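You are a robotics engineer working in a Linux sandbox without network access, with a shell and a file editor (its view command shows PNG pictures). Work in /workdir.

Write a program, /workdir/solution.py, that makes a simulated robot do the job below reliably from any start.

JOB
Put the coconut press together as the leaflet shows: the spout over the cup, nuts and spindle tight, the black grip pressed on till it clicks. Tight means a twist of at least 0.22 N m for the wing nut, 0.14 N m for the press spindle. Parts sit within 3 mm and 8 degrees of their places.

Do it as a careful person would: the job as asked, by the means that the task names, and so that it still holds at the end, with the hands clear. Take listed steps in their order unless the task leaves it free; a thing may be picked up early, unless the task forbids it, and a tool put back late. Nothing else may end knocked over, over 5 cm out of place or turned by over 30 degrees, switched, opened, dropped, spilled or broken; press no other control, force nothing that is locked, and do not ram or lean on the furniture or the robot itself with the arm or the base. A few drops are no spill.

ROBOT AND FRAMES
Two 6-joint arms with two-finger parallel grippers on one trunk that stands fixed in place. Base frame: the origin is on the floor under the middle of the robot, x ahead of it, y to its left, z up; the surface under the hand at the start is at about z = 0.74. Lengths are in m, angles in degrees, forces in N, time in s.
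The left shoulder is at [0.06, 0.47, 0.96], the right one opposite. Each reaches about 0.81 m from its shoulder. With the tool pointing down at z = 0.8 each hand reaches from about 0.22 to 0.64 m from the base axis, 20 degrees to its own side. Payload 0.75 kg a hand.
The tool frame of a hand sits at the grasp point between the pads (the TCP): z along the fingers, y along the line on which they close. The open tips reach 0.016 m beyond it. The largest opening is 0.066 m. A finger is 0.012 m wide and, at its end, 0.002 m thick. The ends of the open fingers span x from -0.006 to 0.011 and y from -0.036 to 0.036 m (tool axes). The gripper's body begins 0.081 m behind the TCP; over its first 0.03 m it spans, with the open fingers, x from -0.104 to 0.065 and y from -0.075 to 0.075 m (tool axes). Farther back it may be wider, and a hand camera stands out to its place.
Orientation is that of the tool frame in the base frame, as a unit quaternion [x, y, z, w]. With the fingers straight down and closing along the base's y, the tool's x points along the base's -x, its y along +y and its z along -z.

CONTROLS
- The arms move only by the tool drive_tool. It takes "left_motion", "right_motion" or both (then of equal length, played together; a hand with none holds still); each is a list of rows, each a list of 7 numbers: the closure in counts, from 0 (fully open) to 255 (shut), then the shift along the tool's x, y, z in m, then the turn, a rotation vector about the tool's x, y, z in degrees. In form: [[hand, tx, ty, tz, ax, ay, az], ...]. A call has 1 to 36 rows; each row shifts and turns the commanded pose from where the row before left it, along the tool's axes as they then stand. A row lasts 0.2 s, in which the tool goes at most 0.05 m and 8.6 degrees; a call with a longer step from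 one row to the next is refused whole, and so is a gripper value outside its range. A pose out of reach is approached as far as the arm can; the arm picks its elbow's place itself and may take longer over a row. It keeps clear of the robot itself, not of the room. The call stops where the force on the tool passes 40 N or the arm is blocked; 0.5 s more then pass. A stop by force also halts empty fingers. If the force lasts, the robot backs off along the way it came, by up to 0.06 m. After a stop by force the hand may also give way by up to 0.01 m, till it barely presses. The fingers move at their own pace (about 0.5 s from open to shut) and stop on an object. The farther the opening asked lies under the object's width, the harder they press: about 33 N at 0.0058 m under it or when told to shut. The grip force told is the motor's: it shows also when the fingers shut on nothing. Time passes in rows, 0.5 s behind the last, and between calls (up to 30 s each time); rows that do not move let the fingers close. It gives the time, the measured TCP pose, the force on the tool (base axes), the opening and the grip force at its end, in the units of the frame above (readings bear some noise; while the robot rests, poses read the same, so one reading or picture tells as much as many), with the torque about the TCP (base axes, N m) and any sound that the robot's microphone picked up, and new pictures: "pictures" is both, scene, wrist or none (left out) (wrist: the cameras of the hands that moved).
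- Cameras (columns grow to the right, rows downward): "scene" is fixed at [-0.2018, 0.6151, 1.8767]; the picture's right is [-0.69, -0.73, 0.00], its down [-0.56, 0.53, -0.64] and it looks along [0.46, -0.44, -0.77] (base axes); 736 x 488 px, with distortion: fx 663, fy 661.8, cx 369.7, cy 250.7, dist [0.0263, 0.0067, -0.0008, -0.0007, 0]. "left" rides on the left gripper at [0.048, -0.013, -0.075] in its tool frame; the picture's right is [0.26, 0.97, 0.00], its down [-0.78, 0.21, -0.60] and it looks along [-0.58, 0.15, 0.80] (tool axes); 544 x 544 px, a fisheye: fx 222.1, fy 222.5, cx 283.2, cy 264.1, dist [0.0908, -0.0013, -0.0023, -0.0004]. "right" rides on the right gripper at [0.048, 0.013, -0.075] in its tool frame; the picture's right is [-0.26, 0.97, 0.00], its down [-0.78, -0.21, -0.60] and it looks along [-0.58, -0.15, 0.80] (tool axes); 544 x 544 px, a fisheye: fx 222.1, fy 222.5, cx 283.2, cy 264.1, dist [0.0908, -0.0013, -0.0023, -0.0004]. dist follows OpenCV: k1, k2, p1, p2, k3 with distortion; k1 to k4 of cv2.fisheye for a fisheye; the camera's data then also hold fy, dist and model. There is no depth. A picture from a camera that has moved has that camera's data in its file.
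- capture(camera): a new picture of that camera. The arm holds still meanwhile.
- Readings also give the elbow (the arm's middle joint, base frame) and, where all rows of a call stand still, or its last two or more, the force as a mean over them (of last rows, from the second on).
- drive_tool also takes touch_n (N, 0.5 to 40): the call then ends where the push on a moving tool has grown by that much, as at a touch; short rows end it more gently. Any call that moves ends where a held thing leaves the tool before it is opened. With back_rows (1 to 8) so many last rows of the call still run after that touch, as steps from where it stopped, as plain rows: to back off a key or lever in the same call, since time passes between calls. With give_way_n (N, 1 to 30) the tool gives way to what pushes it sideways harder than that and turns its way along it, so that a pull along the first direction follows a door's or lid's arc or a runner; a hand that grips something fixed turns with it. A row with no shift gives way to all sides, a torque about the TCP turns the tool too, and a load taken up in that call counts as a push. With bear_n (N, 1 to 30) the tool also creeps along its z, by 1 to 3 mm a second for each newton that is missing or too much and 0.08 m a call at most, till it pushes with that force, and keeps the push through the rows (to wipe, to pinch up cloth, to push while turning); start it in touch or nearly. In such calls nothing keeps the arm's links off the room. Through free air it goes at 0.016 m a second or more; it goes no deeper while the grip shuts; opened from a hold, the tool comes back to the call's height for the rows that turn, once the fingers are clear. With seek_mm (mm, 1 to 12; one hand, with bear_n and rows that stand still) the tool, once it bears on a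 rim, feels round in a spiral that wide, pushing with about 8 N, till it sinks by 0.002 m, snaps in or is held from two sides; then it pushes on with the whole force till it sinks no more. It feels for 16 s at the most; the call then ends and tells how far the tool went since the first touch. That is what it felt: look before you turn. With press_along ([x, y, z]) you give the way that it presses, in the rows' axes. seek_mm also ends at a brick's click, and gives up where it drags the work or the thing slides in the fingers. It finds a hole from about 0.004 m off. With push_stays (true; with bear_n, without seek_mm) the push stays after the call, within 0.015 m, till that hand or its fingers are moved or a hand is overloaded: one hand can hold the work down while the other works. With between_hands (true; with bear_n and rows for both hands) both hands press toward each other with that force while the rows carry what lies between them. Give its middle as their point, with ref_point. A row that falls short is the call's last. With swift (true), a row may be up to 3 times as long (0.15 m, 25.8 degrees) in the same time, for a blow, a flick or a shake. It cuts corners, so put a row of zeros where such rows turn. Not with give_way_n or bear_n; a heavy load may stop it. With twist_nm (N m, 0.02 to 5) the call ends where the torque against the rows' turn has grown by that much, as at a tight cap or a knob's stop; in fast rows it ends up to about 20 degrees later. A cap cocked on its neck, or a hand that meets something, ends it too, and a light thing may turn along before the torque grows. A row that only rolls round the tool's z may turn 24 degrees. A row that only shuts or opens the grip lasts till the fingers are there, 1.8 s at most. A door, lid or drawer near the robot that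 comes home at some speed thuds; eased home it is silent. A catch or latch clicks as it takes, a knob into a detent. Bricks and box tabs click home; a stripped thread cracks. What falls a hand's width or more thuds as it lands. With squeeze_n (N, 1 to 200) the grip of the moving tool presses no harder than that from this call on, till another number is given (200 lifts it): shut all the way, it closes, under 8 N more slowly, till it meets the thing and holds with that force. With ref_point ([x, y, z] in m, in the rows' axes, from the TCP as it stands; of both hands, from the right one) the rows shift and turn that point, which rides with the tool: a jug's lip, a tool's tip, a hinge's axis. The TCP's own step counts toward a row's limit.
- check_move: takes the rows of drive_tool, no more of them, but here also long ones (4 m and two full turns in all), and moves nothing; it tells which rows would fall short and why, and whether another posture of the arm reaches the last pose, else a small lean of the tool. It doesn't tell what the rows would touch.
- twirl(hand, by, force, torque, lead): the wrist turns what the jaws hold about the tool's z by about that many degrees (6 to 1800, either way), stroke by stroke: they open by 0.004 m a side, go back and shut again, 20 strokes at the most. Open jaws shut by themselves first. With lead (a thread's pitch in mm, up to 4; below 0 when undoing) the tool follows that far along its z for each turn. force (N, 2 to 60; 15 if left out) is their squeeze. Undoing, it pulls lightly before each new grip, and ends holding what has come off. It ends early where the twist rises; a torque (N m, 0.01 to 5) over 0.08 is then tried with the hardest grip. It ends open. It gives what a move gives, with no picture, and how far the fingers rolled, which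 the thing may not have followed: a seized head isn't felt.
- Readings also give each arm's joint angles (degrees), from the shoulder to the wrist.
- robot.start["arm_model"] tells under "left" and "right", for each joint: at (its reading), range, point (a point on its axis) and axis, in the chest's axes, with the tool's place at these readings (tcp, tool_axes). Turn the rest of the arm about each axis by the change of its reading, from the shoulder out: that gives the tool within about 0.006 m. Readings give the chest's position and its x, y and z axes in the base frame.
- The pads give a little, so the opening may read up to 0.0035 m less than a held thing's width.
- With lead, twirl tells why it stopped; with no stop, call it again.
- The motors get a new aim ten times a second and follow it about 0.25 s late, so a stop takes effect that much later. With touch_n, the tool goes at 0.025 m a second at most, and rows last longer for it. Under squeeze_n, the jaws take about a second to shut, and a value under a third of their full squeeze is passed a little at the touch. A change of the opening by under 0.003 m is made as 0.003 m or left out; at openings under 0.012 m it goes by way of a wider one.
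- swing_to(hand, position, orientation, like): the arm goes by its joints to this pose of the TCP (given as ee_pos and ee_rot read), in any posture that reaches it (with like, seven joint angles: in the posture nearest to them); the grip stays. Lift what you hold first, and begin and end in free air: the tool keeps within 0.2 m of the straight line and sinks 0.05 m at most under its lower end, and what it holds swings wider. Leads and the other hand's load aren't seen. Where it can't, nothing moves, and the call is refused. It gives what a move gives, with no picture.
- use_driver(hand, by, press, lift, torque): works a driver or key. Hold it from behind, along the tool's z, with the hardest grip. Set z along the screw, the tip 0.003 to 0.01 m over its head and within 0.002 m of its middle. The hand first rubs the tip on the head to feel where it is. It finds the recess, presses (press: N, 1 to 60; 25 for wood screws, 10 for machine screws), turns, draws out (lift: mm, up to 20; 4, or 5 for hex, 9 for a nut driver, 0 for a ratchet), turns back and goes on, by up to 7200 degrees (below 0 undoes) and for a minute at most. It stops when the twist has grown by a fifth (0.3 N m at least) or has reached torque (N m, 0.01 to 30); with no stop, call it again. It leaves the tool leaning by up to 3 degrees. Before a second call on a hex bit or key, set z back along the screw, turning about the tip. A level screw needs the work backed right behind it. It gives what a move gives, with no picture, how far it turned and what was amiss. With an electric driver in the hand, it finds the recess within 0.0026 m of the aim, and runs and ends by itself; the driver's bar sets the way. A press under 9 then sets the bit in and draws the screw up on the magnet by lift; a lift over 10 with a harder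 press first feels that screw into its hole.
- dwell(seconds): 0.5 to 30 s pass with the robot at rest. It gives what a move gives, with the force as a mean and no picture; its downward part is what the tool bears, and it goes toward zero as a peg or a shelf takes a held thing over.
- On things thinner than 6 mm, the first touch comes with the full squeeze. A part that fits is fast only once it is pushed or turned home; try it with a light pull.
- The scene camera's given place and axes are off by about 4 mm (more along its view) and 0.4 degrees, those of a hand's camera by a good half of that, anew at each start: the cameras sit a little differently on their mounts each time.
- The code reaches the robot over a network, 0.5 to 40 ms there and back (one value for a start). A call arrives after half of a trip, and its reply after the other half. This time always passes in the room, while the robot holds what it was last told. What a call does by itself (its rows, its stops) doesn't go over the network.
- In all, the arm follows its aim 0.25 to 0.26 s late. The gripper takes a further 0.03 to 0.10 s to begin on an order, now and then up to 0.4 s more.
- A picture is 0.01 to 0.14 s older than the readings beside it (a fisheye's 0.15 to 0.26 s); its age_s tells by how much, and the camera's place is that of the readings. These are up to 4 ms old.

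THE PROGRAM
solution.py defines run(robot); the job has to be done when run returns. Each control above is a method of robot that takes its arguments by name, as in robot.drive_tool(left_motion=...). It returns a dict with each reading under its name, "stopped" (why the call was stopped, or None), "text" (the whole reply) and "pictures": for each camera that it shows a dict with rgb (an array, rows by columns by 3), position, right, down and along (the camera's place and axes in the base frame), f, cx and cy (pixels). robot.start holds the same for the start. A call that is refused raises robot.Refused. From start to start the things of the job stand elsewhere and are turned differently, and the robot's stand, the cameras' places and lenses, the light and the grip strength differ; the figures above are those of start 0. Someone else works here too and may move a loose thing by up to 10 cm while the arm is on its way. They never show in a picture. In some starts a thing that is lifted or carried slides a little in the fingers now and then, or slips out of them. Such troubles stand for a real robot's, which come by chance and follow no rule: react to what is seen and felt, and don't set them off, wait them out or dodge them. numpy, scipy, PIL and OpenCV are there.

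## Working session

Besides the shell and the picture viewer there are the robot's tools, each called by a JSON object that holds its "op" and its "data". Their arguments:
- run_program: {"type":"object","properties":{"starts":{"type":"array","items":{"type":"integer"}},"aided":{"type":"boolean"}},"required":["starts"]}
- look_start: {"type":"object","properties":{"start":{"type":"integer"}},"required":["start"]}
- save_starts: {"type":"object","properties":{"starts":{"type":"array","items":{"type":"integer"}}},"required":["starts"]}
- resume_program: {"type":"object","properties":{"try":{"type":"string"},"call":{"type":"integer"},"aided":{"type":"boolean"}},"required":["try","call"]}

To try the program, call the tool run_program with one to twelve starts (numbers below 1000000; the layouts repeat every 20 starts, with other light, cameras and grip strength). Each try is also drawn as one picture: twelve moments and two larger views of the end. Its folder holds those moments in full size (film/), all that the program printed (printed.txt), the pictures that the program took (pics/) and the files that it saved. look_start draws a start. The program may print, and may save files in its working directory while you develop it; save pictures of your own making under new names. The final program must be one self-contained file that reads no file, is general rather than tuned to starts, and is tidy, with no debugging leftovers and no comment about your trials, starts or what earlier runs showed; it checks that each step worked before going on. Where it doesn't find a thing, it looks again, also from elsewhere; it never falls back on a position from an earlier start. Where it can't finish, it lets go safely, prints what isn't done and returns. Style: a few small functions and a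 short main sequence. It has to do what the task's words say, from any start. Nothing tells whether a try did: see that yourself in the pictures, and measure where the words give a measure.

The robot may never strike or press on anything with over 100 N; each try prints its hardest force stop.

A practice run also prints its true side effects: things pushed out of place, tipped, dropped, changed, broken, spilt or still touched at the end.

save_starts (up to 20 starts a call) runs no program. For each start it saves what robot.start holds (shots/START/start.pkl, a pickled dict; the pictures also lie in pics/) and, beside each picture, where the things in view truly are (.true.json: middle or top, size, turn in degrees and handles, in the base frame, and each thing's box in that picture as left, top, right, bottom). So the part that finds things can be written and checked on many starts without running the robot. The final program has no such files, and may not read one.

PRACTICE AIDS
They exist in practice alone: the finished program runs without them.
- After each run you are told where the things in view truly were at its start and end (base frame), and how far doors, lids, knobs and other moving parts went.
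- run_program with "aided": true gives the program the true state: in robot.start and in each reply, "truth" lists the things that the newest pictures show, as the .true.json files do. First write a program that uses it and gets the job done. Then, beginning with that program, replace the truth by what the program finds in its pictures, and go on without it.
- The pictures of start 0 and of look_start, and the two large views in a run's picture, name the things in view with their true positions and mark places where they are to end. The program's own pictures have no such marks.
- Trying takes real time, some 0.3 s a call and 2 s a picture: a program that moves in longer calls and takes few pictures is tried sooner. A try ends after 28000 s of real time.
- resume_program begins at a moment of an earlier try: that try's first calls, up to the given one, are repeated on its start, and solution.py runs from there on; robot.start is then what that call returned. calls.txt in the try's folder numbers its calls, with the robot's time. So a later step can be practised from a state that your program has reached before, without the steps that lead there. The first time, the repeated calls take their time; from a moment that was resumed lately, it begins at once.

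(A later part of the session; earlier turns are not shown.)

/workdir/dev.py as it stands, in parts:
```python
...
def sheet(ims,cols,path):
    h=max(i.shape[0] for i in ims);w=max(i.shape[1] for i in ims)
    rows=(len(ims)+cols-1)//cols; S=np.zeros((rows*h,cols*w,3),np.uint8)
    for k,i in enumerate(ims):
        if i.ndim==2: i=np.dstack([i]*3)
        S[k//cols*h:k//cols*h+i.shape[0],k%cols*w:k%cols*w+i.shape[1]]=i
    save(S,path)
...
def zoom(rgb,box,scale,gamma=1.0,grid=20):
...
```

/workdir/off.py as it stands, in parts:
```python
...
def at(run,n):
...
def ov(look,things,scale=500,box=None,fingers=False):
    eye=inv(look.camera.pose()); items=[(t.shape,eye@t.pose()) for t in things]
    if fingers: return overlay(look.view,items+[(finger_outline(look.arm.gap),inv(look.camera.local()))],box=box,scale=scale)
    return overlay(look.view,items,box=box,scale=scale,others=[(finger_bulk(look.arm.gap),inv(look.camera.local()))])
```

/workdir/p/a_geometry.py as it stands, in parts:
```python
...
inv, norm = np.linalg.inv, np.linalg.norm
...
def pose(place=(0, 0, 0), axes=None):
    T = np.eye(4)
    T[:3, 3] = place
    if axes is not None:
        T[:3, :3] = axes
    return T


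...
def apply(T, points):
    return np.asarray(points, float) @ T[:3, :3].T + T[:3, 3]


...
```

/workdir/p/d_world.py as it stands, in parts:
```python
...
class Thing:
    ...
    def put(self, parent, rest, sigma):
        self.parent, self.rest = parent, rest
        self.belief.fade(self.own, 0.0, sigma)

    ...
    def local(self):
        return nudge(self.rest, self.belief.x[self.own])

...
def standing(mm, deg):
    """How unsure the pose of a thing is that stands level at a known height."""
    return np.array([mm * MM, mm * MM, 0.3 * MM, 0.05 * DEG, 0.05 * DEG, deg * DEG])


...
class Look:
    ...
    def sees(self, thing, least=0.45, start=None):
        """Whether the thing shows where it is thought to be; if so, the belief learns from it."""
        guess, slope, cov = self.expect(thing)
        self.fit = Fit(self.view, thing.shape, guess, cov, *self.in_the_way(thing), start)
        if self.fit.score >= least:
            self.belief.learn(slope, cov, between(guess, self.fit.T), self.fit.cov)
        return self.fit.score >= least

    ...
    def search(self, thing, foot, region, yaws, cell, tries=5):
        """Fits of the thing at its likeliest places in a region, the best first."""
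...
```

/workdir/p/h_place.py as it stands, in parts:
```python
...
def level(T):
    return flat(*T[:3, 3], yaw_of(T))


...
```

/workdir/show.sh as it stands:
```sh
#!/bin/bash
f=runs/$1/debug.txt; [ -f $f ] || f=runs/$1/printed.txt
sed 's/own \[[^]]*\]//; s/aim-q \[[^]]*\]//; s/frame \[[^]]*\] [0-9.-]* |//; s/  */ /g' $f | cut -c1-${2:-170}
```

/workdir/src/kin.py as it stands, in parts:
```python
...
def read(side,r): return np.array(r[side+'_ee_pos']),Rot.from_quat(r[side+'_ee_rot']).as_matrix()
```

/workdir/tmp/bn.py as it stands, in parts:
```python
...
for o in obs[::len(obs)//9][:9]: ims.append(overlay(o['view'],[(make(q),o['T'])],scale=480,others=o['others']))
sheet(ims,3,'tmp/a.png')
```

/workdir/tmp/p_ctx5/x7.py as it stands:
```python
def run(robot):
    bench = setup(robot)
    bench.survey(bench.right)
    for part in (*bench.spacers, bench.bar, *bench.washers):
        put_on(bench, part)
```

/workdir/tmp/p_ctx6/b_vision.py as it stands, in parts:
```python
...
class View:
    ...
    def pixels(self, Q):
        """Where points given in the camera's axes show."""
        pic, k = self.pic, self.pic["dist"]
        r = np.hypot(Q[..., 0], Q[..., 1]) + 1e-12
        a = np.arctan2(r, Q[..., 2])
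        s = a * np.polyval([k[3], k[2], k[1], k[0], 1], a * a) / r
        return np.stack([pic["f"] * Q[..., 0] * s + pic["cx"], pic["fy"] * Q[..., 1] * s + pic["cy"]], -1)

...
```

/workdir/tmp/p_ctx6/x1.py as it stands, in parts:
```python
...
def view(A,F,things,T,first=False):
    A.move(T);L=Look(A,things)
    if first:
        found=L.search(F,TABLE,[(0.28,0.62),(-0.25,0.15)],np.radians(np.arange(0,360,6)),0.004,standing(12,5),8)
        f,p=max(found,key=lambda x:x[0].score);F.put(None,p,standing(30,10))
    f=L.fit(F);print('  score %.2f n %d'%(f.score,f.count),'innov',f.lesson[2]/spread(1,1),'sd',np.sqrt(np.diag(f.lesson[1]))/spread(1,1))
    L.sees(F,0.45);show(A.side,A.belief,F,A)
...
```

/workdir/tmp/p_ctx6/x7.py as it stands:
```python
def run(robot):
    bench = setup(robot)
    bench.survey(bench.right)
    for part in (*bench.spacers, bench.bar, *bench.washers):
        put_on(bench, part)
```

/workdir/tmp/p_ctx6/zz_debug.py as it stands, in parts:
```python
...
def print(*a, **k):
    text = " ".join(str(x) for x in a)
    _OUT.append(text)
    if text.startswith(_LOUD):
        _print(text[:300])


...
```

```bash
cd /workdir; for r in 026_start30 026_start31; do echo == $r; ./show.sh $r 200 | awk '/PART washer/{c++} c>=1' | grep -vE "sink|spot" | cut -c1-160 | head -90; done
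```

```text
== 026_start30
PART washer
 grip cost 12.3 lean 0 [ 28.03 32.14 103.16 -0.92 47.24 -30.44] [46.74 37.69 55.3 -1.05 89.4 76.13]
 #379 sees washer True 0.88/1.00 moved [ 0.67 0.19 -0.1 ] | err [ 7. -1.1 -0.1] tilt 0.0 true 0
 #381 sees washer True 0.78/1.00 moved [ 0.65 0.41 -0.09] | err [ 7.7 -0.7 -0.2] tilt 0.0 true 0
#385 shut: tcp [ 433.01 -274.33 768.87] gap 25.8 F [0.9 0.3 5.2] T [-0.04 0.13 0.02] miss [-0.16 0.8 0.15] [-0.07 -0.04 -0.13]
 #387 sees washer True 0.64/1.00 moved [-0.72 -0.34 1.02] | err [ 6.8 -0.3 1.2] tilt 1.3 true 1
 #390 sees washer True 0.70/1.00 moved [0.17 0.01 0.24] | err [ 6.3 -0.8 1.9] tilt 1.8 true 1
 #390 sees frame True 0.81/0.32 moved [-0.3 0.25 -0.11] | err [6.4 0.6 1.2] tilt 0.1 true 0
CHECKPOINT washer brought 391 t=710
 #392 sees washer True 0.73/1.00 moved [ 0.1 -0.01 0.43] | err [ 6.5 -0.1 2.3] tilt 4.4 true 3
 #392 sees frame True 0.73/0.20 moved [-0.64 -0.49 -0.14] | err [5.7 0.1 1.1] tilt 0.0 true 0
 #394 sees washer True 0.78/1.00 moved [-0.04 0.03 0.12] | err [ 6.3 -0. 4. ] tilt 1.2 true 7
 #394 sees frame True 0.65/0.15 moved [ 0.16 -0.32 -0.02] | err [ 5.9 -0.3 1.1] tilt 0.0 true 0
 hover [ 0.78 -0.46 18.32] tilt 0.2
 #409 sees washer True 0.79/0.89 moved [-0.06 0.01 -0.13] | err [ 6.2 -0.1 4.5] tilt 1.1 true 9
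 #409 sees frame True 0.72/0.15 moved [-0.14 0.48 0.11] | err [5.8 0.2 1.2] tilt 0.0 true 0
 down to 8.0: [-0.19 -1.03 4.33] tilt 1.1 ('TRUE', [0.415, -0.086, 0.935], -176.0, 9, [0.93, 0.94])
 #410 sees washer True 0.81/0.89 moved [-0.01 -0.02 -0.03] | err [ 6.2 -0.1 3.5] tilt 1.3 true 9
 #410 sees frame True 0.72/0.15 moved [0.21 0.06 0. ] | err [6. 0.3 1.2] tilt 0.0 true 0
 down to 6.0: [-0.22 -1.09 4.33] tilt 1.3 ('TRUE', [0.415, -0.086, 0.935], -176.0, 9, [0.931, 0.94])
 #413 sees frame True 0.58/0.20 moved [ 0.03 -0.1 -0.01] | err [6. 0.2 1.2] tilt 0.0 true 0
 JUMP washer 0.65 -> 0.77 [ 0.77 -0.17 0.3 -3.68 6.87 -0.03]
 #413 sees washer True 0.77/0.89 moved [-0.1 0.08 0.22] | err [6.4 0.2 1.5] tilt 8.0 true 0
 left at [-0.17 -0.75 0.38] tilt 8.0 True ('TRUE', [0.415, -0.086, 0.931], -176.0, 0, [0.929, 0.933])
 #415 sees frame True 0.72/0.23 moved [ 0. 0.12 -0.21] | err [6. 0.3 0.9] tilt 0.1 true 0
 #415 sees washer True 0.81/0.89 moved [-0.07 -0.26 -0.21] | err [ 6.3 -0. 1.3] tilt 7.7 true 0
 left at [-0.37 -0.86 0.46] tilt 7.7 True ('TRUE', [0.415, -0.086, 0.931], -176.0, 0, [0.929, 0.933])
 #417 sees frame True 0.72/0.23 moved [ 0.11 -0.18 -0.25] | err [6.1 0.1 0.7] tilt 0.1 true 0
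 #417 sees washer True 0.62/0.89 moved [-0.16 0.31 0.89] | err [6.2 0.1 2.1] tilt 7.8 true 0
 left at [-0.6 -0.48 1.5 ] tilt 7.8 True ('TRUE', [0.415, -0.086, 0.931], -176.0, 0, [0.929, 0.933])
Starting over: the washer does not sit in its place
 #422 sees frame True 0.74/0.45 moved [ 0.03 -0.01 -0.05] | err [ 6.2 -0.2 0.4] tilt 0.1 true 0
 grip cost 12.3 lean 0 [34.16 35.98 95.54 -0.97 51.03 5.67] [46.69 37.62 55.65 -1.01 89.2 75.95]
 #429 sees washer True 0.88/1.00 moved [ 0.58 0.07 -0.1 ] | err [ 6.9 -1.1 -0.1] tilt 0.0 true 0
 #431 sees washer True 0.77/1.00 moved [0.31 0.18 0.08] | err [ 7.2 -0.9 -0. ] tilt 0.0 true 0
#436 shut: tcp [ 432.73 -221.24 767.95] gap 25.8 F [-0.5 0.1 5. ] T [-0.02 0.08 0. ] miss [-0.12 0.18 -0.93] [-0.04 0.24 0.15]
 #438 sees washer True 0.59/1.00 moved [-0.03 0.01 1.09] | err [ 7.3 -0.1 1.2] tilt 5.7 true 1
 #441 sees washer True 0.72/1.00 moved [-0.17 0.23 0.03] | err [ 6.3 -0.3 3.7] tilt 1.2 true 6
 #441 sees frame True 0.81/0.30 moved [-0.14 0.53 0.13] | err [6. 0.3 0.6] tilt 0.1 true 0
CHECKPOINT washer brought 442 t=796
 #443 sees washer True 0.75/1.00 moved [ 0.25 -0.09 -0.06] | err [6.5 0.1 2.7] tilt 2.4 true 7
 #443 sees frame True 0.73/0.19 moved [-0.35 -0.05 0.3 ] | err [5.7 0.3 0.9] tilt 0.1 true 0
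 #445 sees washer True 0.77/1.00 moved [ 0.02 -0. -0.01] | err [ 7.1 -0.8 3.1] tilt 0.7 true 9
 #445 sees frame True 0.69/0.14 moved [ 0.11 -0.34 -0.15] | err [ 5.8 -0.1 0.8] tilt 0.1 true 0
 hover [-0.35 -0.19 16.78] tilt 0.5
 #453 sees washer True 0.81/0.90 moved [-0.21 0.15 0.14] | err [ 6.5 -0.4 2.9] tilt 0.9 true 9
 #453 sees frame True 0.73/0.15 moved [ 0.12 -0.01 -0.3 ] | err [ 5.9 -0.1 0.5] tilt 0.0 true 0
 down to 8.0: [ 0.89 -0.11 7.51] tilt 0.8 ('TRUE', [0.416, -0.085, 0.939], -147.0, 9, [0.934, 0.943])
 #456 sees washer True 0.81/0.89 moved [ 0.02 -0.04 -0.03] | err [ 6.4 -0.2 2.3] tilt 0.3 true 8
 #456 sees frame True 0.73/0.15 moved [-0.1 0.16 0. ] | err [5.8 0.1 0.5] tilt 0.0 true 0
 down to 6.0: [-0.03 -0.95 6.81] tilt 0.3 ('TRUE', [0.415, -0.086, 0.938], -147.0, 8, [0.934, 0.942])
 #459 sees frame True 0.64/0.21 moved [-0.07 0.08 0.6 ] | err [5.7 0.1 1.1] tilt 0.0 true 0
 JUMP washer 0.50 -> 0.64 [ 0.13 -0.04 4.35 -0.56 9.6 -0.01]
 #459 sees washer True 0.65/0.89 moved [-0.08 0.05 0.17] | err [5.4 0.8 5.6] tilt 10.0 true 0
 left at [-0.02 -0.09 4.46] tilt 10.0 True ('TRUE', [0.416, -0.086, 0.931], -176.0, 0, [0.929, 0.933])
 #461 sees frame True 0.72/0.24 moved [ 0.41 0.18 -0.48] | err [6.2 0.3 0.6] tilt 0.1 true 0
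 #461 sees washer True 0.82/0.87 moved [-0.25 -0.25 -0.29] | err [5.4 0.7 5.1] tilt 9.4 true 0
 left at [-0.44 -0.14 4.58] tilt 9.4 True ('TRUE', [0.416, -0.086, 0.931], -176.0, 0, [0.929, 0.933])
 #463 sees frame True 0.72/0.23 moved [-0.04 -0.13 -0.23] | err [6.1 0.2 0.4] tilt 0.1 true 0
 #463 sees washer True 0.54/0.89 moved [-0.43 0.35 1.41] | err [4.9 1. 6.4] tilt 9.3 true 0
 left at [-0.85 0.22 6.06] tilt 9.3 True ('TRUE', [0.416, -0.086, 0.931], -176.0, 0, [0.929, 0.933])
Starting over: the washer does not sit in its place
 #468 sees frame True 0.74/0.45 moved [ 0.02 -0.01 -0.03] | err [ 6.2 -0.2 0.2] tilt 0.0 true 0
Stopped: the washer is not to be seen. Not finished: spacers, cross bar, washers; wing nuts; spindle, star grip.
 #484 capture: None taken
calls 484 cpu 59
== 026_start31
PART washer
 grip cost 13.1 lean 0 [ 20.64 29.51 108.5 -3.06 44.44 -42.51] [47.08 37.1 56.98 -3.17 88.5 65.57]
 #391 sees washer True 0.89/1.00 moved [ 2.35 -1.81 -0.06] | err [ 5.4 3. -0.1] tilt 0.0 true 0
 #393 sees washer True 0.79/1.00 moved [ 0.27 0.2 -0.09] | err [ 5.7 3.2 -0.2] tilt 0.0 true 0
#398 shut: tcp [ 437.4 -334.84 767.8 ] gap 25.8 F [-1. -0.6 0. ] T [-0.02 0.09 0. ] miss [ 0.22 0.36 -0.95] [ 0.1 -0.18 -0.21]
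 #400 sees washer True 0.64/1.00 moved [-0.05 -0.3 1.75] | err [5.4 2.8 2.3] tilt 0.8 true 3
 #403 sees washer True 0.72/1.00 moved [0.34 0.01 0.38] | err [4.4 3.8 1.8] tilt 4.1 true 2
 #403 sees frame True 0.80/0.30 moved [-0.04 0.25 0.05] | err [3.3 4.1 0.3] tilt 0.1 true 0
CHECKPOINT washer brought 404 t=703
 #405 sees washer True 0.71/1.00 moved [-0.01 0.08 0.47] | err [3.8 4.4 3.1] tilt 2.8 true 6
 #405 sees frame True 0.62/0.19 moved [ 0.1 -0.02 0.59] | err [3.4 4.1 0.9] tilt 0.2 true 0
 #407 sees washer True 0.78/1.00 moved [ 0.01 -0.04 -0.12] | err [3.2 4.1 2.7] tilt 0.4 true 8
 #407 sees frame True 0.59/0.15 moved [0.14 0.02 0.08] | err [3.5 4.1 1. ] tilt 0.2 true 0
 hover [-0.19 0.42 19.15] tilt 0.0
 #417 sees washer True 0.75/0.90 moved [ 0.02 -0.03 -0.07] | err [4.1 4.5 3.4] tilt 0.4 true 8
 #417 sees frame True 0.67/0.15 moved [-0.1 0.36 -0.68] | err [3.4 4.5 0.3] tilt 0.2 true 0
 down to 8.0: [ 0.63 -0.11 6.24] tilt 0.4 ('TRUE', [0.415, -0.092, 0.937], -172.0, 8, [0.932, 0.941])
 #418 sees washer True 0.78/0.90 moved [-0.01 0.01 0.02] | err [4. 4.4 3.7] tilt 0.4 true 8
 #418 sees frame True 0.70/0.15 moved [ 0.22 -0.2 -0.52] | err [ 3.7 4.3 -0.2] tilt 0.2 true 0
 down to 6.0: [0.35 0.03 6.99] tilt 0.5 ('TRUE', [0.415, -0.092, 0.937], -172.0, 8, [0.932, 0.941])
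 #421 sees frame True 0.68/0.21 moved [-0.15 0.4 0.47] | err [3.5 4.7 0.2] tilt 0.2 true 0
 #421 sees washer True 0.67/0.89 moved [ 1.37 -0.92 -1.67] | err [ 3.8 4. -1.3] tilt 2.0 true 0
 left at [ 1.25 -0.82 -1.52] tilt 2.0 True ('TRUE', [0.416, -0.092, 0.931], -173.0, 0, [0.929, 0.933])
CHECKPOINT washer 422 t=727
PART washer
 grip cost 12.9 lean 0 [ 27.49 32.64 102.32 -3.15 47.72 -5.59] [63.49 29.01 70.96 -3.01 82.72 81.94]
 #426 sees washer True 0.90/1.00 moved [ 3.02 -1.89 -0.07] | err [ 5.5 3.4 -0.1] tilt 0.0 true 0
 #428 sees washer True 0.75/1.00 moved [0.1 0.09 0.05] | err [ 5.6 3.5 -0. ] tilt 0.0 true 0
#435 shut: tcp [ 439.63 -281.43 767.77] gap 25.8 F [ 0. -0.3 5. ] T [-0.03 0.07 0.02] miss [ 0.47 -0.45 -1.12] [ 0.11 0.12 -0.2 ]
 #437 sees washer True 0.55/1.00 moved [ 0.66 -0.56 1.39] | err [4.7 3.5 1.3] tilt 4.2 true 2
 #440 sees washer True 0.80/1.00 moved [-0.07 0.16 -0.25] | err [3.9 1.9 2.3] tilt 2.5 true 5
 #440 sees frame True 0.76/0.33 moved [ 0.16 -0.44 0.17] | err [3.7 4.2 0.3] tilt 0.2 true 0
CHECKPOINT washer brought 441 t=764
 #442 sees washer True 0.74/1.00 moved [-0.07 -0.02 0.11] | err [3.3 3.4 2.2] tilt 1.5 true 7
 #442 sees frame True 0.69/0.36 moved [-0.14 -0.15 -0.01] | err [3.5 4. 0.3] tilt 0.2 true 0
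 #444 sees washer True 0.71/1.00 moved [-0.1 -0.01 -0.02] | err [3.5 2.4 3.2] tilt 0.6 true 9
 #444 sees frame True 0.64/0.35 moved [-0.11 -0.17 -0.04] | err [3.4 3.9 0.3] tilt 0.2 true 0
 hover [-0.55 -0.01 18.6 ] tilt 0.6
 #459 sees washer True 0.75/0.90 moved [ 0.07 0.03 -0.01] | err [3.5 2.9 3.5] tilt 1.0 true 9
 #459 sees frame True 0.70/0.37 moved [-0.02 0.16 0.05] | err [3.4 4. 0.3] tilt 0.2 true 0
 down to 8.0: [0.43 0.39 7.42] tilt 1.0 ('TRUE', [0.276, -0.035, 0.938], -143.0, 9, [0.933, 0.942])
 #461 sees washer True 0.73/0.89 moved [-0.04 0.02 -0.01] | err [3.6 3. 3.2] tilt 0.2 true 9
 #461 sees frame True 0.68/0.37 moved [ 0.03 -0.05 -0. ] | err [3.4 4. 0.3] tilt 0.2 true 0
 down to 6.0: [0.59 0.54 5.13] tilt 0.2 ('TRUE', [0.276, -0.035, 0.935], -143.0, 9, [0.931, 0.94])
 #464 sees frame True 0.66/0.39 moved [-0.28 0.01 -0.06] | err [3.1 4. 0.3] tilt 0.2 true 0
 JUMP washer 0.52 -> 0.64 [-0.17 0.58 1.36 -0.94 8.85 0.02]
 #464 sees washer True 0.64/0.87 moved [-0.21 0.18 0.54] | err [2.9 3.3 1.7] tilt 9.6 true 0
 left at [0.21 0.62 1.72] tilt 9.6 True ('TRUE', [0.276, -0.035, 0.931], -143.0, 0, [0.929, 0.933])
 #466 sees frame True 0.68/0.40 moved [ 0.52 -0.04 -0.03] | err [3.7 4. 0.2] tilt 0.2 true 0
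 #466 sees washer True 0.81/0.87 moved [ 0.09 -0.16 -0.57] | err [3.5 3. 1.1] tilt 9.0 true 0
 left at [0.3 0.44 1.18] tilt 9.0 True ('TRUE', [0.276, -0.035, 0.931], -143.0, 0, [0.929, 0.933])
 #468 sees frame True 0.71/0.38 moved [-0.32 0.19 0.06] | err [3.3 4.1 0.3] tilt 0.2 true 0
 #468 sees washer True 0.51/0.89 moved [-0.44 0.13 1.27] | err [2.8 3.2 2.4] tilt 9.3 true 0
 left at [-0.04 0.59 2.39] tilt 9.3 True ('TRUE', [0.276, -0.035, 0.931], -143.0, 0, [0.929, 0.933])
Starting over: the washer does not sit in its place
 #473 sees frame True 0.79/0.45 moved [ 0. -0. -0.08] | err [ 3.2 3.8 -0.2] tilt 0.1 true 0
Stopped: the washer is not to be seen. Not finished: spacers, cross bar, washers; wing nuts; spindle, star grip.
 #489 capture: None taken
calls 489 cpu 55
```

View /workdir/runs/026_start28/film.png

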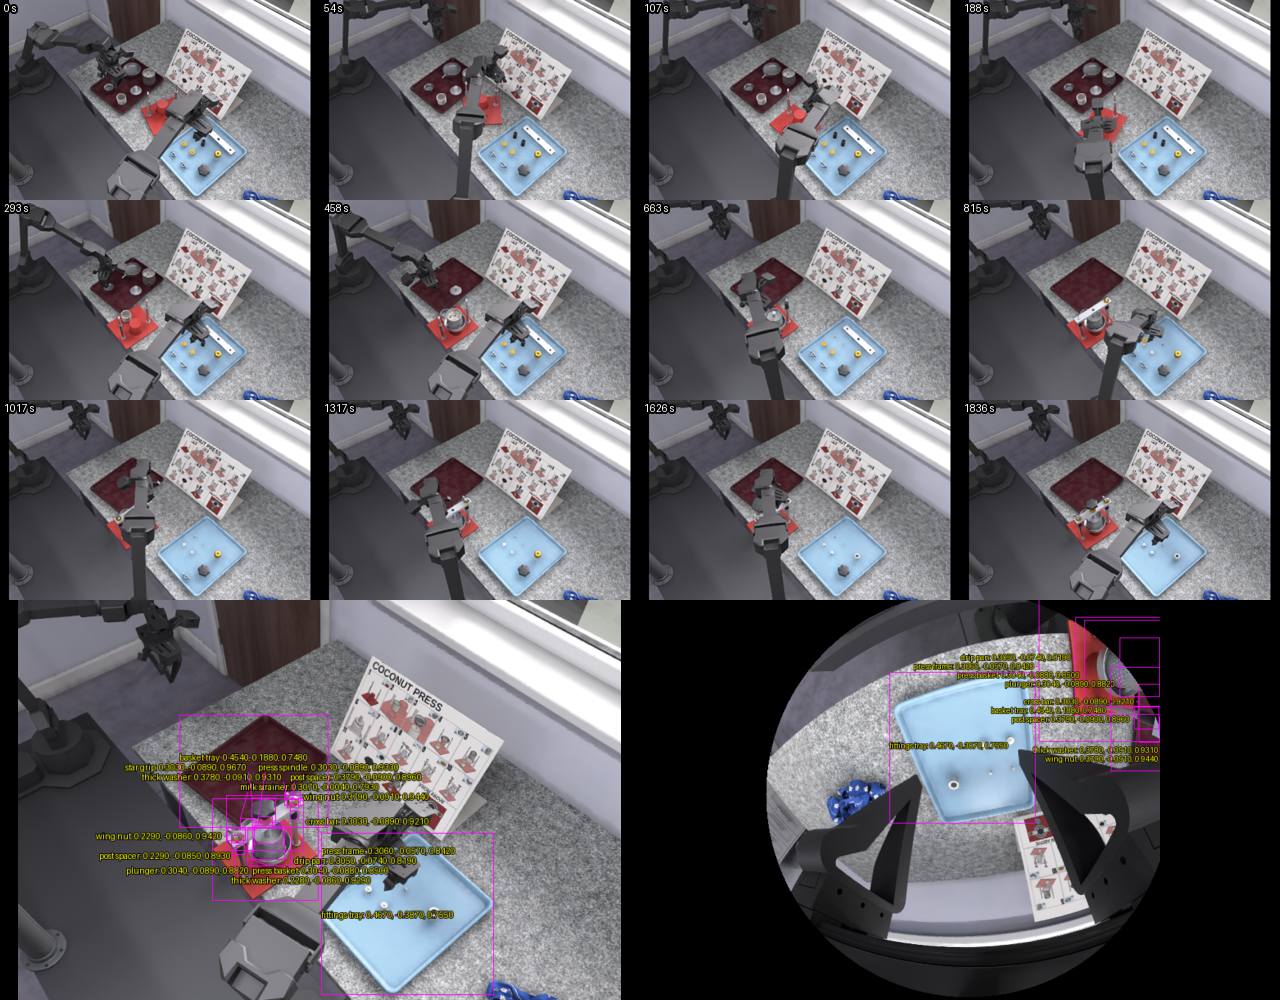

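```bash
cd /workdir; python3 - <<'E'
from off import *
ims=[]
for run,n,k in (('026_start31',466,1),('026_start30',415,0),('026_start31',459,1),('026_start31',428,1)):
    b,look=at(run,n); w=b.washers[k]
    eye=inv(look.camera.pose()); uv=look.view.pixels(apply(eye@w.pose(),[[0,0,0.002]]))[0]
    box=(int(uv[0]-40),int(uv[1]-40),int(uv[0]+40),int(uv[1]+40))
    ims.append(zoom(look.view.pic['rgb'],box,5,grid=0))
    if w.parent is not b.right: w.put(w.parent,level(w.local()),standing(1,1))
    look.sees(w)
    ims.append(ov(look,[w],scale=5,box=box))
sheet(ims,4,'tmp/a.png')
E
cat tmp/bn.py
```

```text
from off import *
def make(q):
    shape = Shape(0.001).circle(q['r1'], q['h'], ANY).circle(q['ri'], q['h'], DARK).circle(q['r0'], q['z0'], ANY, facing=1)
    shape.wall(q['r0'], q['z0'], q['r1'], q['h'], ANY)
    t=q['t']
    profile = [(q['ax'], q['h']), (q['bx'], q['bz']), (q['cx'], q['cz']), (q['dx'], q['dz']), (q['ex'], q['ez']), (0.008, q['fz'])]
    for side in (1, -1):
        faces = [np.array([(x, y, z) for x, z in profile]) * [side, side, 1] for y in (-t, t)]
        for face in faces:
            for a, b in zip(face, face[1:]):
                shape.line(a, b, ANY)
        shape.line(faces[0][2], faces[1][2], ANY)
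        shape.hull(np.vstack(faces))
    return shape.lathe([(q['r0'], 0), (q['r1'], q['h']), (q['ri'], q['h'])])
q={k:v*1e-3 for k,v in dict(r1=8.3,h=11.7,ri=4.4,r0=9,z0=0,t=1.7,ax=6.2,bx=10.5,bz=21.7,cx=19.4,cz=22,dx=19.6,dz=14,ex=12.5,ez=6,fz=4).items()}
obs=[];ims=[]
for run in ('016_start0','016_start3','017_start3','018_start3','020_start3','021_start3'):
    s,L,P=logpics(run)
    for n in P:
        if run[:3]=='016' and n<400: continue
        b,look=at(run,n)
        for nut in b.nuts:
            if nut.rest is None: continue
            guess,slope,cov=look.expect(nut); o,r=look.in_the_way(nut)
            if norm(guess[:3,3])>.17 or guess[2,3]<.04: continue
            f=Fit(look.view,nut.shape,guess,cov+np.diag(spread(.5,.5)**2),o,r)
            if f.score>.38 and f.shown>.8: obs.append(dict(view=look.view,T=f.T,cov=np.diag(np.r_[2e-3,2e-3,1e-3,.02,.02,.05]**2),others=o,name=(run,n),old=f.score))
print(len(obs))
q=bundle(make,q,[k for k in q if k not in('cz',)],obs,8)
print([(o['name'][1],round(o['old'],2),round(o['score'],2)) for o in obs])
for o in obs[::len(obs)//9][:9]: ims.append(overlay(o['view'],[(make(q),o['T'])],scale=480,others=o['others']))
sheet(ims,3,'tmp/a.png')
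```

View /workdir/tmp/a.png

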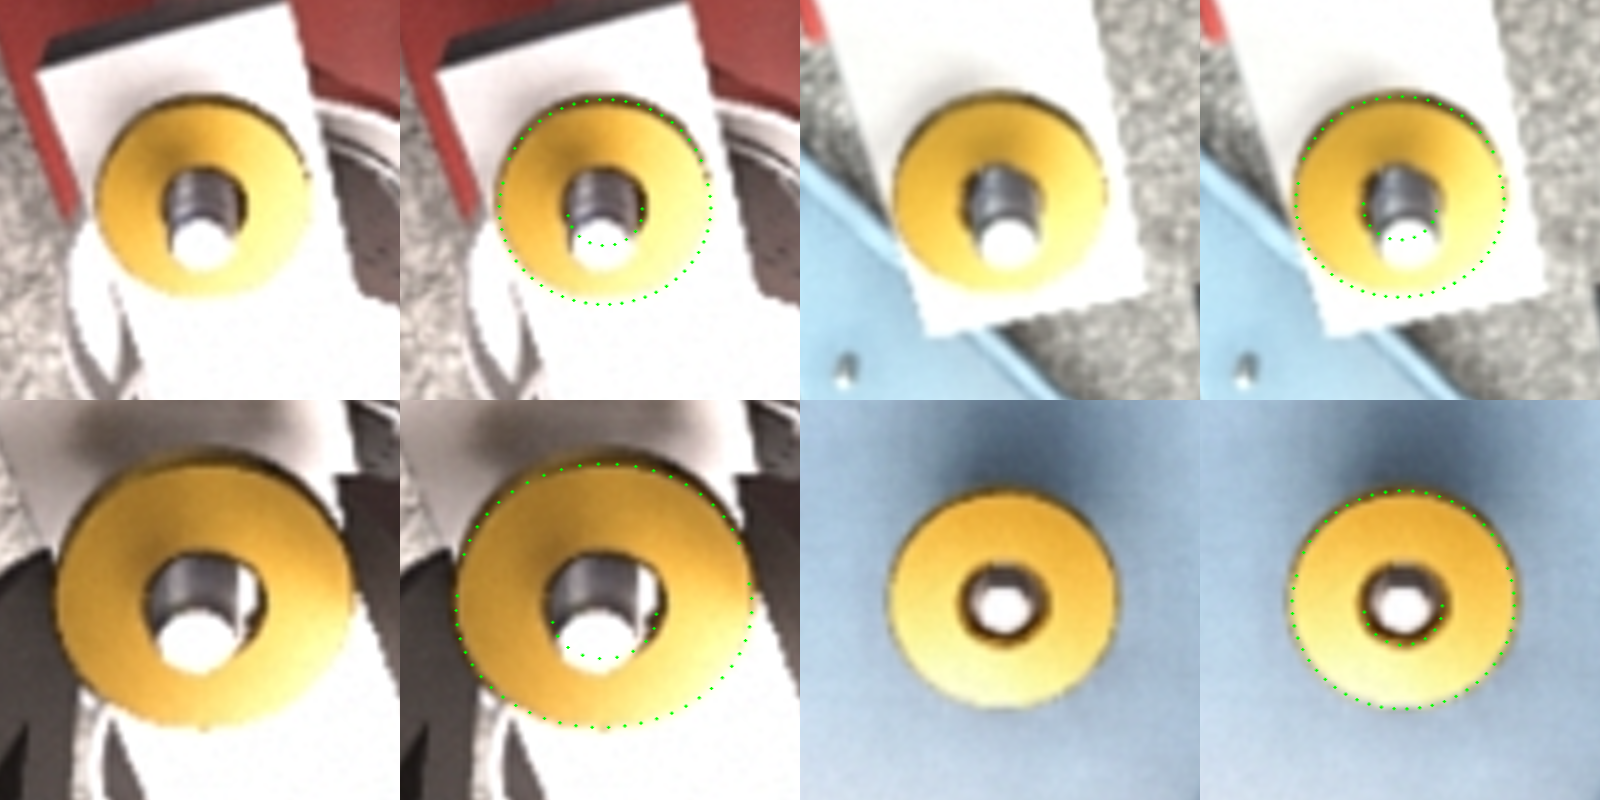

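```bash
cd /workdir; python3 - <<'E'
import re,glob,collections
D=collections.defaultdict(list)
for f in sorted(glob.glob('runs/02[456]*/debug.txt')):
    part=None
    for l in open(f):
        if l.startswith('PART'): part=l[5:].strip()
        m=re.search(r"down to .*tilt ([\d.]+) \('TRUE', \[.*?\], [-\d.]+, (\d+)",l)
        if m: D[part].append(int(m[2]))
for k,v in D.items(): print(k,v)
for f in sorted(glob.glob('runs/026*/debug.txt')):
    t=open(f).read(); print(f,'RETRY',t.count('RETRY'),'JUMP',re.findall(r'JUMP (.*)',t))
E
./show.sh 026_start28 200 | grep -E "PULL|after pull|sees frame" | cut -c1-150 | head -70
```

```text
cup [0, 0, 0, 1, 1, 1, 0, 0, 0]
strainer [0, 0, 1, 0, 1, 1, 1, 1, 0, 1, 1, 1, 0, 0, 1, 0, 0, 0]
drip pan [1, 1, 3, 0, 0, 1, 1, 1, 1]
basket [1, 0, 1, 0, 1, 0, 1, 1, 0, 0, 1, 1, 1, 0, 1, 0, 1, 0]
plunger [0, 1, 1, 1, 4, 0, 1, 1, 0, 0, 2, 1, 0, 1, 1, 0, 0, 1]
spacer [0, 0, 0, 1, 1, 1, 1, 1, 0, 0, 2, 2, 1, 1, 0, 1, 1, 1, 1, 1, 0, 1, 1, 1, 1, 1, 1, 1, 1, 1, 0, 1, 1, 1, 0, 1]
cross bar [0, 1, 0, 0, 1, 0, 0, 0, 0, 0, 1, 1, 0, 0, 1, 1, 4, 4, 0, 5, 1, 1, 1, 1, 1, 0]
washer [5, 5, 2, 2, 4, 3, 2, 2, 5, 6, 2, 2, 3, 3, 7, 8, 1, 1, 8, 5, 7, 7, 4, 4, 1, 1, 8, 8, 9, 9, 9, 8, 8, 8, 9, 9]
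wing nut [0, 0, 0, 0, 0, 0, 0, 0, 0, 0, 0, 1, 1, 1, 0, 0]
spindle [0, 0, 1, 0, 0, 0, 1, 0, 1, 1, 1, 0]
star grip [1, 1, 0, 0, 2, 1, 0, 0, 2, 2, 1, 1]
runs/026_start27/debug.txt RETRY 0 JUMP []
runs/026_start28/debug.txt RETRY 0 JUMP []
runs/026_start29/debug.txt RETRY 1 JUMP []
runs/026_start30/debug.txt RETRY 0 JUMP ['washer 0.65 -> 0.77 [ 0.77 -0.17  0.3  -3.68  6.87 -0.03]', 'washer 0.50 -> 0.64 [ 0.13 -0.04  4.35 -0.56  9.6  -0.01]']
runs/026_start31/debug.txt RETRY 0 JUMP ['washer 0.52 -> 0.64 [-0.17  0.58  1.36 -0.94  8.85  0.02]']
 #6 sees frame True 0.76/0.99 moved [0.26 0.35 0. ] | err [ 3.9 -4.1 0. ] tilt 0.0 true 0
PULL [-75.+30.j 16.+58.j] [-251.9 54.05 267.9 640.86]
 #11 sees frame True 0.69/0.37 moved [-0.8 1.67 -0. ] | err [ 3.1 -2.4 -0. ] tilt 0.0 true 0
 #22 sees frame True 0.76/0.37 moved [-1.75 -1.22 0. ] | err [ 2.7 -2.2 0. ] tilt 0.0 true 0
#22 after pull: tcp [443.19 -5.3 960.01] gap 45.8 F [ 1.6 1.5 -1.5] T [ 0.03 -0.05 -0.05] 
PULL [75.+30.j -0.-80.j] [-251.9 54.05 267.9 640.86]
 #26 sees frame True 0.78/0.38 moved [-0.72 -0.05 -0.02] | err [ 2. -2.2 -0. ] tilt 0.0 true 0
 #39 sees frame True 0.77/0.36 moved [ 0.81 -2.58 0.01] | err [1.2 0.7 0. ] tilt 0.0 true 0
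#39 after pull: tcp [ 514. -167.06 967.87] gap 45.5 F [ 1.9 2. -0.7] T [-0.09 0.02 0. ] 
PULL [75.+30.j -0.-80.j] [-251.9 54.05 267.9 640.86]
 #43 sees frame True 0.72/0.99 moved [-0.75 -1.1 -0.17] | err [ 0.5 -0.4 -0.2] tilt 0.0 true 0
 #56 sees frame True 0.70/0.99 moved [-2.38 -3.92 -0.01] | err [ 2.9 0.6 -0. ] tilt 0.0 true 0
#56 after pull: tcp [ 437.45 -191.33 968.53] gap 45.5 F [ 1.7 0.8 -1.7] T [ 0.04 -0.02 -0.03] 
PULL [75.+30.j -0.-80.j] [-251.9 54.05 267.9 640.86]
 #59 sees frame True 0.69/0.99 moved [-0.12 0.14 -0.08] | err [ 2.7 0.7 -0.1] tilt 0.0 true 0
 #73 sees frame True 0.70/0.99 moved [-5.23 -9. 0.01] | err [3.9 2.5 0. ] tilt 0.0 true 0
#73 after pull: tcp [ 353.41 -175.73 970.43] gap 45.2 F [ 0.8 0.6 -1.8] T [ 0.01 -0.01 -0.02] 
PULL [-75.+30.j -21.+77.j] [-251.9 54.05 267.9 640.86]
 #76 sees frame True 0.72/0.37 moved [-0.63 -1.24 0.04] | err [3.2 1.3 0. ] tilt 0.0 true 0
 #89 sees frame True 0.79/0.43 moved [-3.88 4.35 -0.01] | err [ 4.2 0.7 -0. ] tilt 0.0 true 0
#89 after pull: tcp [472.76 -60.9 964.2 ] gap 45.8 F [ 1.4 0.8 -1.2] T [ 0. -0.01 0. ] 
PULL [75.+30.j 40.-69.j] [-251.9 54.05 267.9 640.86]
 #92 sees frame True 0.76/0.95 moved [0.2 0.81 0.02] | err [4.4 1.5 0. ] tilt 0.0 true 0
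 #106 sees frame True 0.77/0.93 moved [-2.8 1.21 0.07] | err [4.5 1.5 0.1] tilt 0.0 true 0
#106 after pull: tcp [ 298.39 -139.68 970.44] gap 45.8 F [ 0.2 0.4 -2.5] T [ 0.06 -0.06 0.02] 
PULL [75.+30.j 40.-69.j] [-251.9 54.05 267.9 640.86]
 #109 sees frame True 0.78/0.94 moved [-0.26 -0.13 -0.06] | err [4.2 1.4 0. ] tilt 0.0 true 0
 #122 sees frame True 0.76/0.92 moved [-2.86 3.35 -0.05] | err [ 3.4 -0.1 1.9] tilt 0.0 true 1
#122 after pull: tcp [237.56 -81.22 968.61] gap 45.8 F [-1. 1.5 -1.7] T [ 0.08 -0.04 0.05] 
PULL None [-251.9 54.05 267.9 640.86]
 #126 sees frame True 0.73/1.00 moved [-0.02 -0.04 0. ] | err [ 3. -0.5 2. ] tilt 0.0 true 1
 #147 sees frame True 0.58/0.36 moved [0.68 0.57 0.05] | err [ 3.4 -0.2 2. ] tilt 0.0 true 1
 #149 sees frame True 0.69/0.35 moved [0.3 0.33 0.17] | err [3.7 0.1 2.2] tilt 0.1 true 1
 #151 sees frame True 0.68/0.34 moved [ 0.48 0.49 -0.01] | err [4.1 0.6 2.2] tilt 0.1 true 1
 #161 sees frame True 0.61/0.35 moved [-0.13 -0.17 0.05] | err [4. 0.4 2.2] tilt 0.1 true 1
 #164 sees frame True 0.68/0.42 moved [-0.24 -0.12 -0. ] | err [3.8 0.3 2.2] tilt 0.1 true 1
 #182 sees frame True 0.68/0.57 moved [-0.2 -0.88 0. ] | err [ 3.5 -0.7 2.2] tilt 0.1 true 1
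 #184 sees frame True 0.71/0.37 moved [-0.03 0.02 0.14] | err [ 3.4 -0.7 2.3] tilt 0.1 true 1
 #186 sees frame True 0.73/0.37 moved [0.21 0.06 0.05] | err [ 3.6 -0.6 2.3] tilt 0.2 true 1
 #193 sees frame True 0.72/0.35 moved [ 0.26 -0.06 0. ] | err [ 3.9 -0.7 2.3] tilt 0.2 true 1
 #197 sees frame True 0.71/0.34 moved [-0.1 0.27 0.09] | err [ 3.8 -0.4 2.4] tilt 0.2 true 1
 #200 sees frame True 0.73/0.39 moved [-0.25 -0.38 -0.09] | err [ 3.6 -0.8 2.4] tilt 0.2 true 1
 #215 sees frame True 0.52/0.32 moved [ 1.24 -0.3 -0.14] | err [ 5.2 -0.1 2.2] tilt 0.2 true 1
 #217 sees frame True 0.84/0.31 moved [0.24 0.73 0.09] | err [5.4 0.6 2.3] tilt 0.2 true 1
 #219 sees frame True 0.82/0.29 moved [-0.06 0.02 0.01] | err [5.3 0.7 2.3] tilt 0.2 true 1
 #223 sees frame True 0.80/0.26 moved [-0.02 -0.01 0.11] | err [5.3 0.7 2.4] tilt 0.2 true 1
 #226 sees frame True 0.75/0.46 moved [-0.14 0.03 -0.14] | err [5.2 0.7 2.3] tilt 0.2 true 1
 #248 sees frame True 0.76/0.45 moved [-0.34 -0.47 0.19] | err [4.9 0.2 2.6] tilt 0.3 true 1
 #250 sees frame True 0.70/0.39 moved [ 0.23 -0.06 -0.15] | err [5.2 0.1 2.5] tilt 0.3 true 1
 #252 sees frame True 0.69/0.35 moved [ 0.06 -0.17 -0.18] | err [ 5.2 -0.1 2.3] tilt 0.3 true 1
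 #267 sees frame True 0.70/0.33 moved [ 0.15 -0.09 -0.03] | err [ 5.4 -0.2 2.3] tilt 0.3 true 1
 #270 sees frame True 0.68/0.31 moved [ 0.03 0.3 -0.15] | err [5.3 0.1 2.2] tilt 0.3 true 1
 #273 sees frame True 0.71/0.40 moved [-0.2 -0.42 0.02] | err [ 5.1 -0.3 2.3] tilt 0.3 true 1
 #296 sees frame True 0.77/0.54 moved [-0.13 0.32 0.36] | err [ 4.6 -0.1 2.4] tilt 0.4 true 1
 #298 sees frame True 0.81/0.45 moved [-0.32 -0.47 -0.2 ] | err [ 4.3 -0.5 2.2] tilt 0.4 true 1
 #300 sees frame True 0.80/0.45 moved [0.07 0.24 0.26] | err [ 4.4 -0.4 2.5] tilt 0.4 true 1
 #313 sees frame True 0.80/0.44 moved [-0.14 -0.03 -0.3 ] | err [ 4.4 -0.4 2.2] tilt 0.4 true 1
 #321 sees frame True 0.79/0.41 moved [0.17 0.17 0.14] | err [ 4.6 -0.2 2.4] tilt 0.4 true 1
 #324 sees frame True 0.81/0.46 moved [-0.29 -0.35 -0.08] | err [ 4.2 -0.5 2.4] tilt 0.5 true 1
 #344 sees frame True 0.71/0.56 moved [-0.26 0.31 -0.07] | err [ 3.9 -0.1 2.3] tilt 0.5 true 1
 #346 sees frame True 0.76/0.51 moved [-0.24 -0.1 0.09] | err [ 3.7 -0.2 2.4] tilt 0.5 true 1
 #348 sees frame True 0.76/0.50 moved [-0.1 0.24 0.03] | err [3.6 0. 2.4] tilt 0.5 true 1
 #363 sees frame True 0.77/0.47 moved [0.35 0.18 0.07] | err [4. 0.2 2.5] tilt 0.5 true 1
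 #367 sees frame True 0.74/0.29 moved [ 0.05 0.35 -0.06] | err [4. 0.5 2.5] tilt 0.6 true 1
 #370 sees frame True 0.75/0.47 moved [-0.55 -0.39 0.05] | err [3.5 0.1 2.5] tilt 0.6 true 1
 #386 sees frame True 0.73/0.41 moved [-0.13 0.6 -0.09] | err [3.4 0.8 2.4] tilt 0.7 true 1
 #388 sees frame True 0.68/0.44 moved [-0.19 0.12 0.08] | err [3.2 1. 2.5] tilt 0.6 true 1
 #390 sees frame True 0.68/0.44 moved [0.28 0.17 0.04] | err [3.5 1.1 2.6] tilt 0.7 true 1
 #397 sees frame True 0.70/0.42 moved [-0.18 0.28 0.02] | err [3.3 1.4 2.6] tilt 0.7 true 1
 #401 sees frame True 0.70/0.43 moved [ 0.12 -0. -0.03] | err [3.4 1.4 2.5] tilt 0.7 true 1
```

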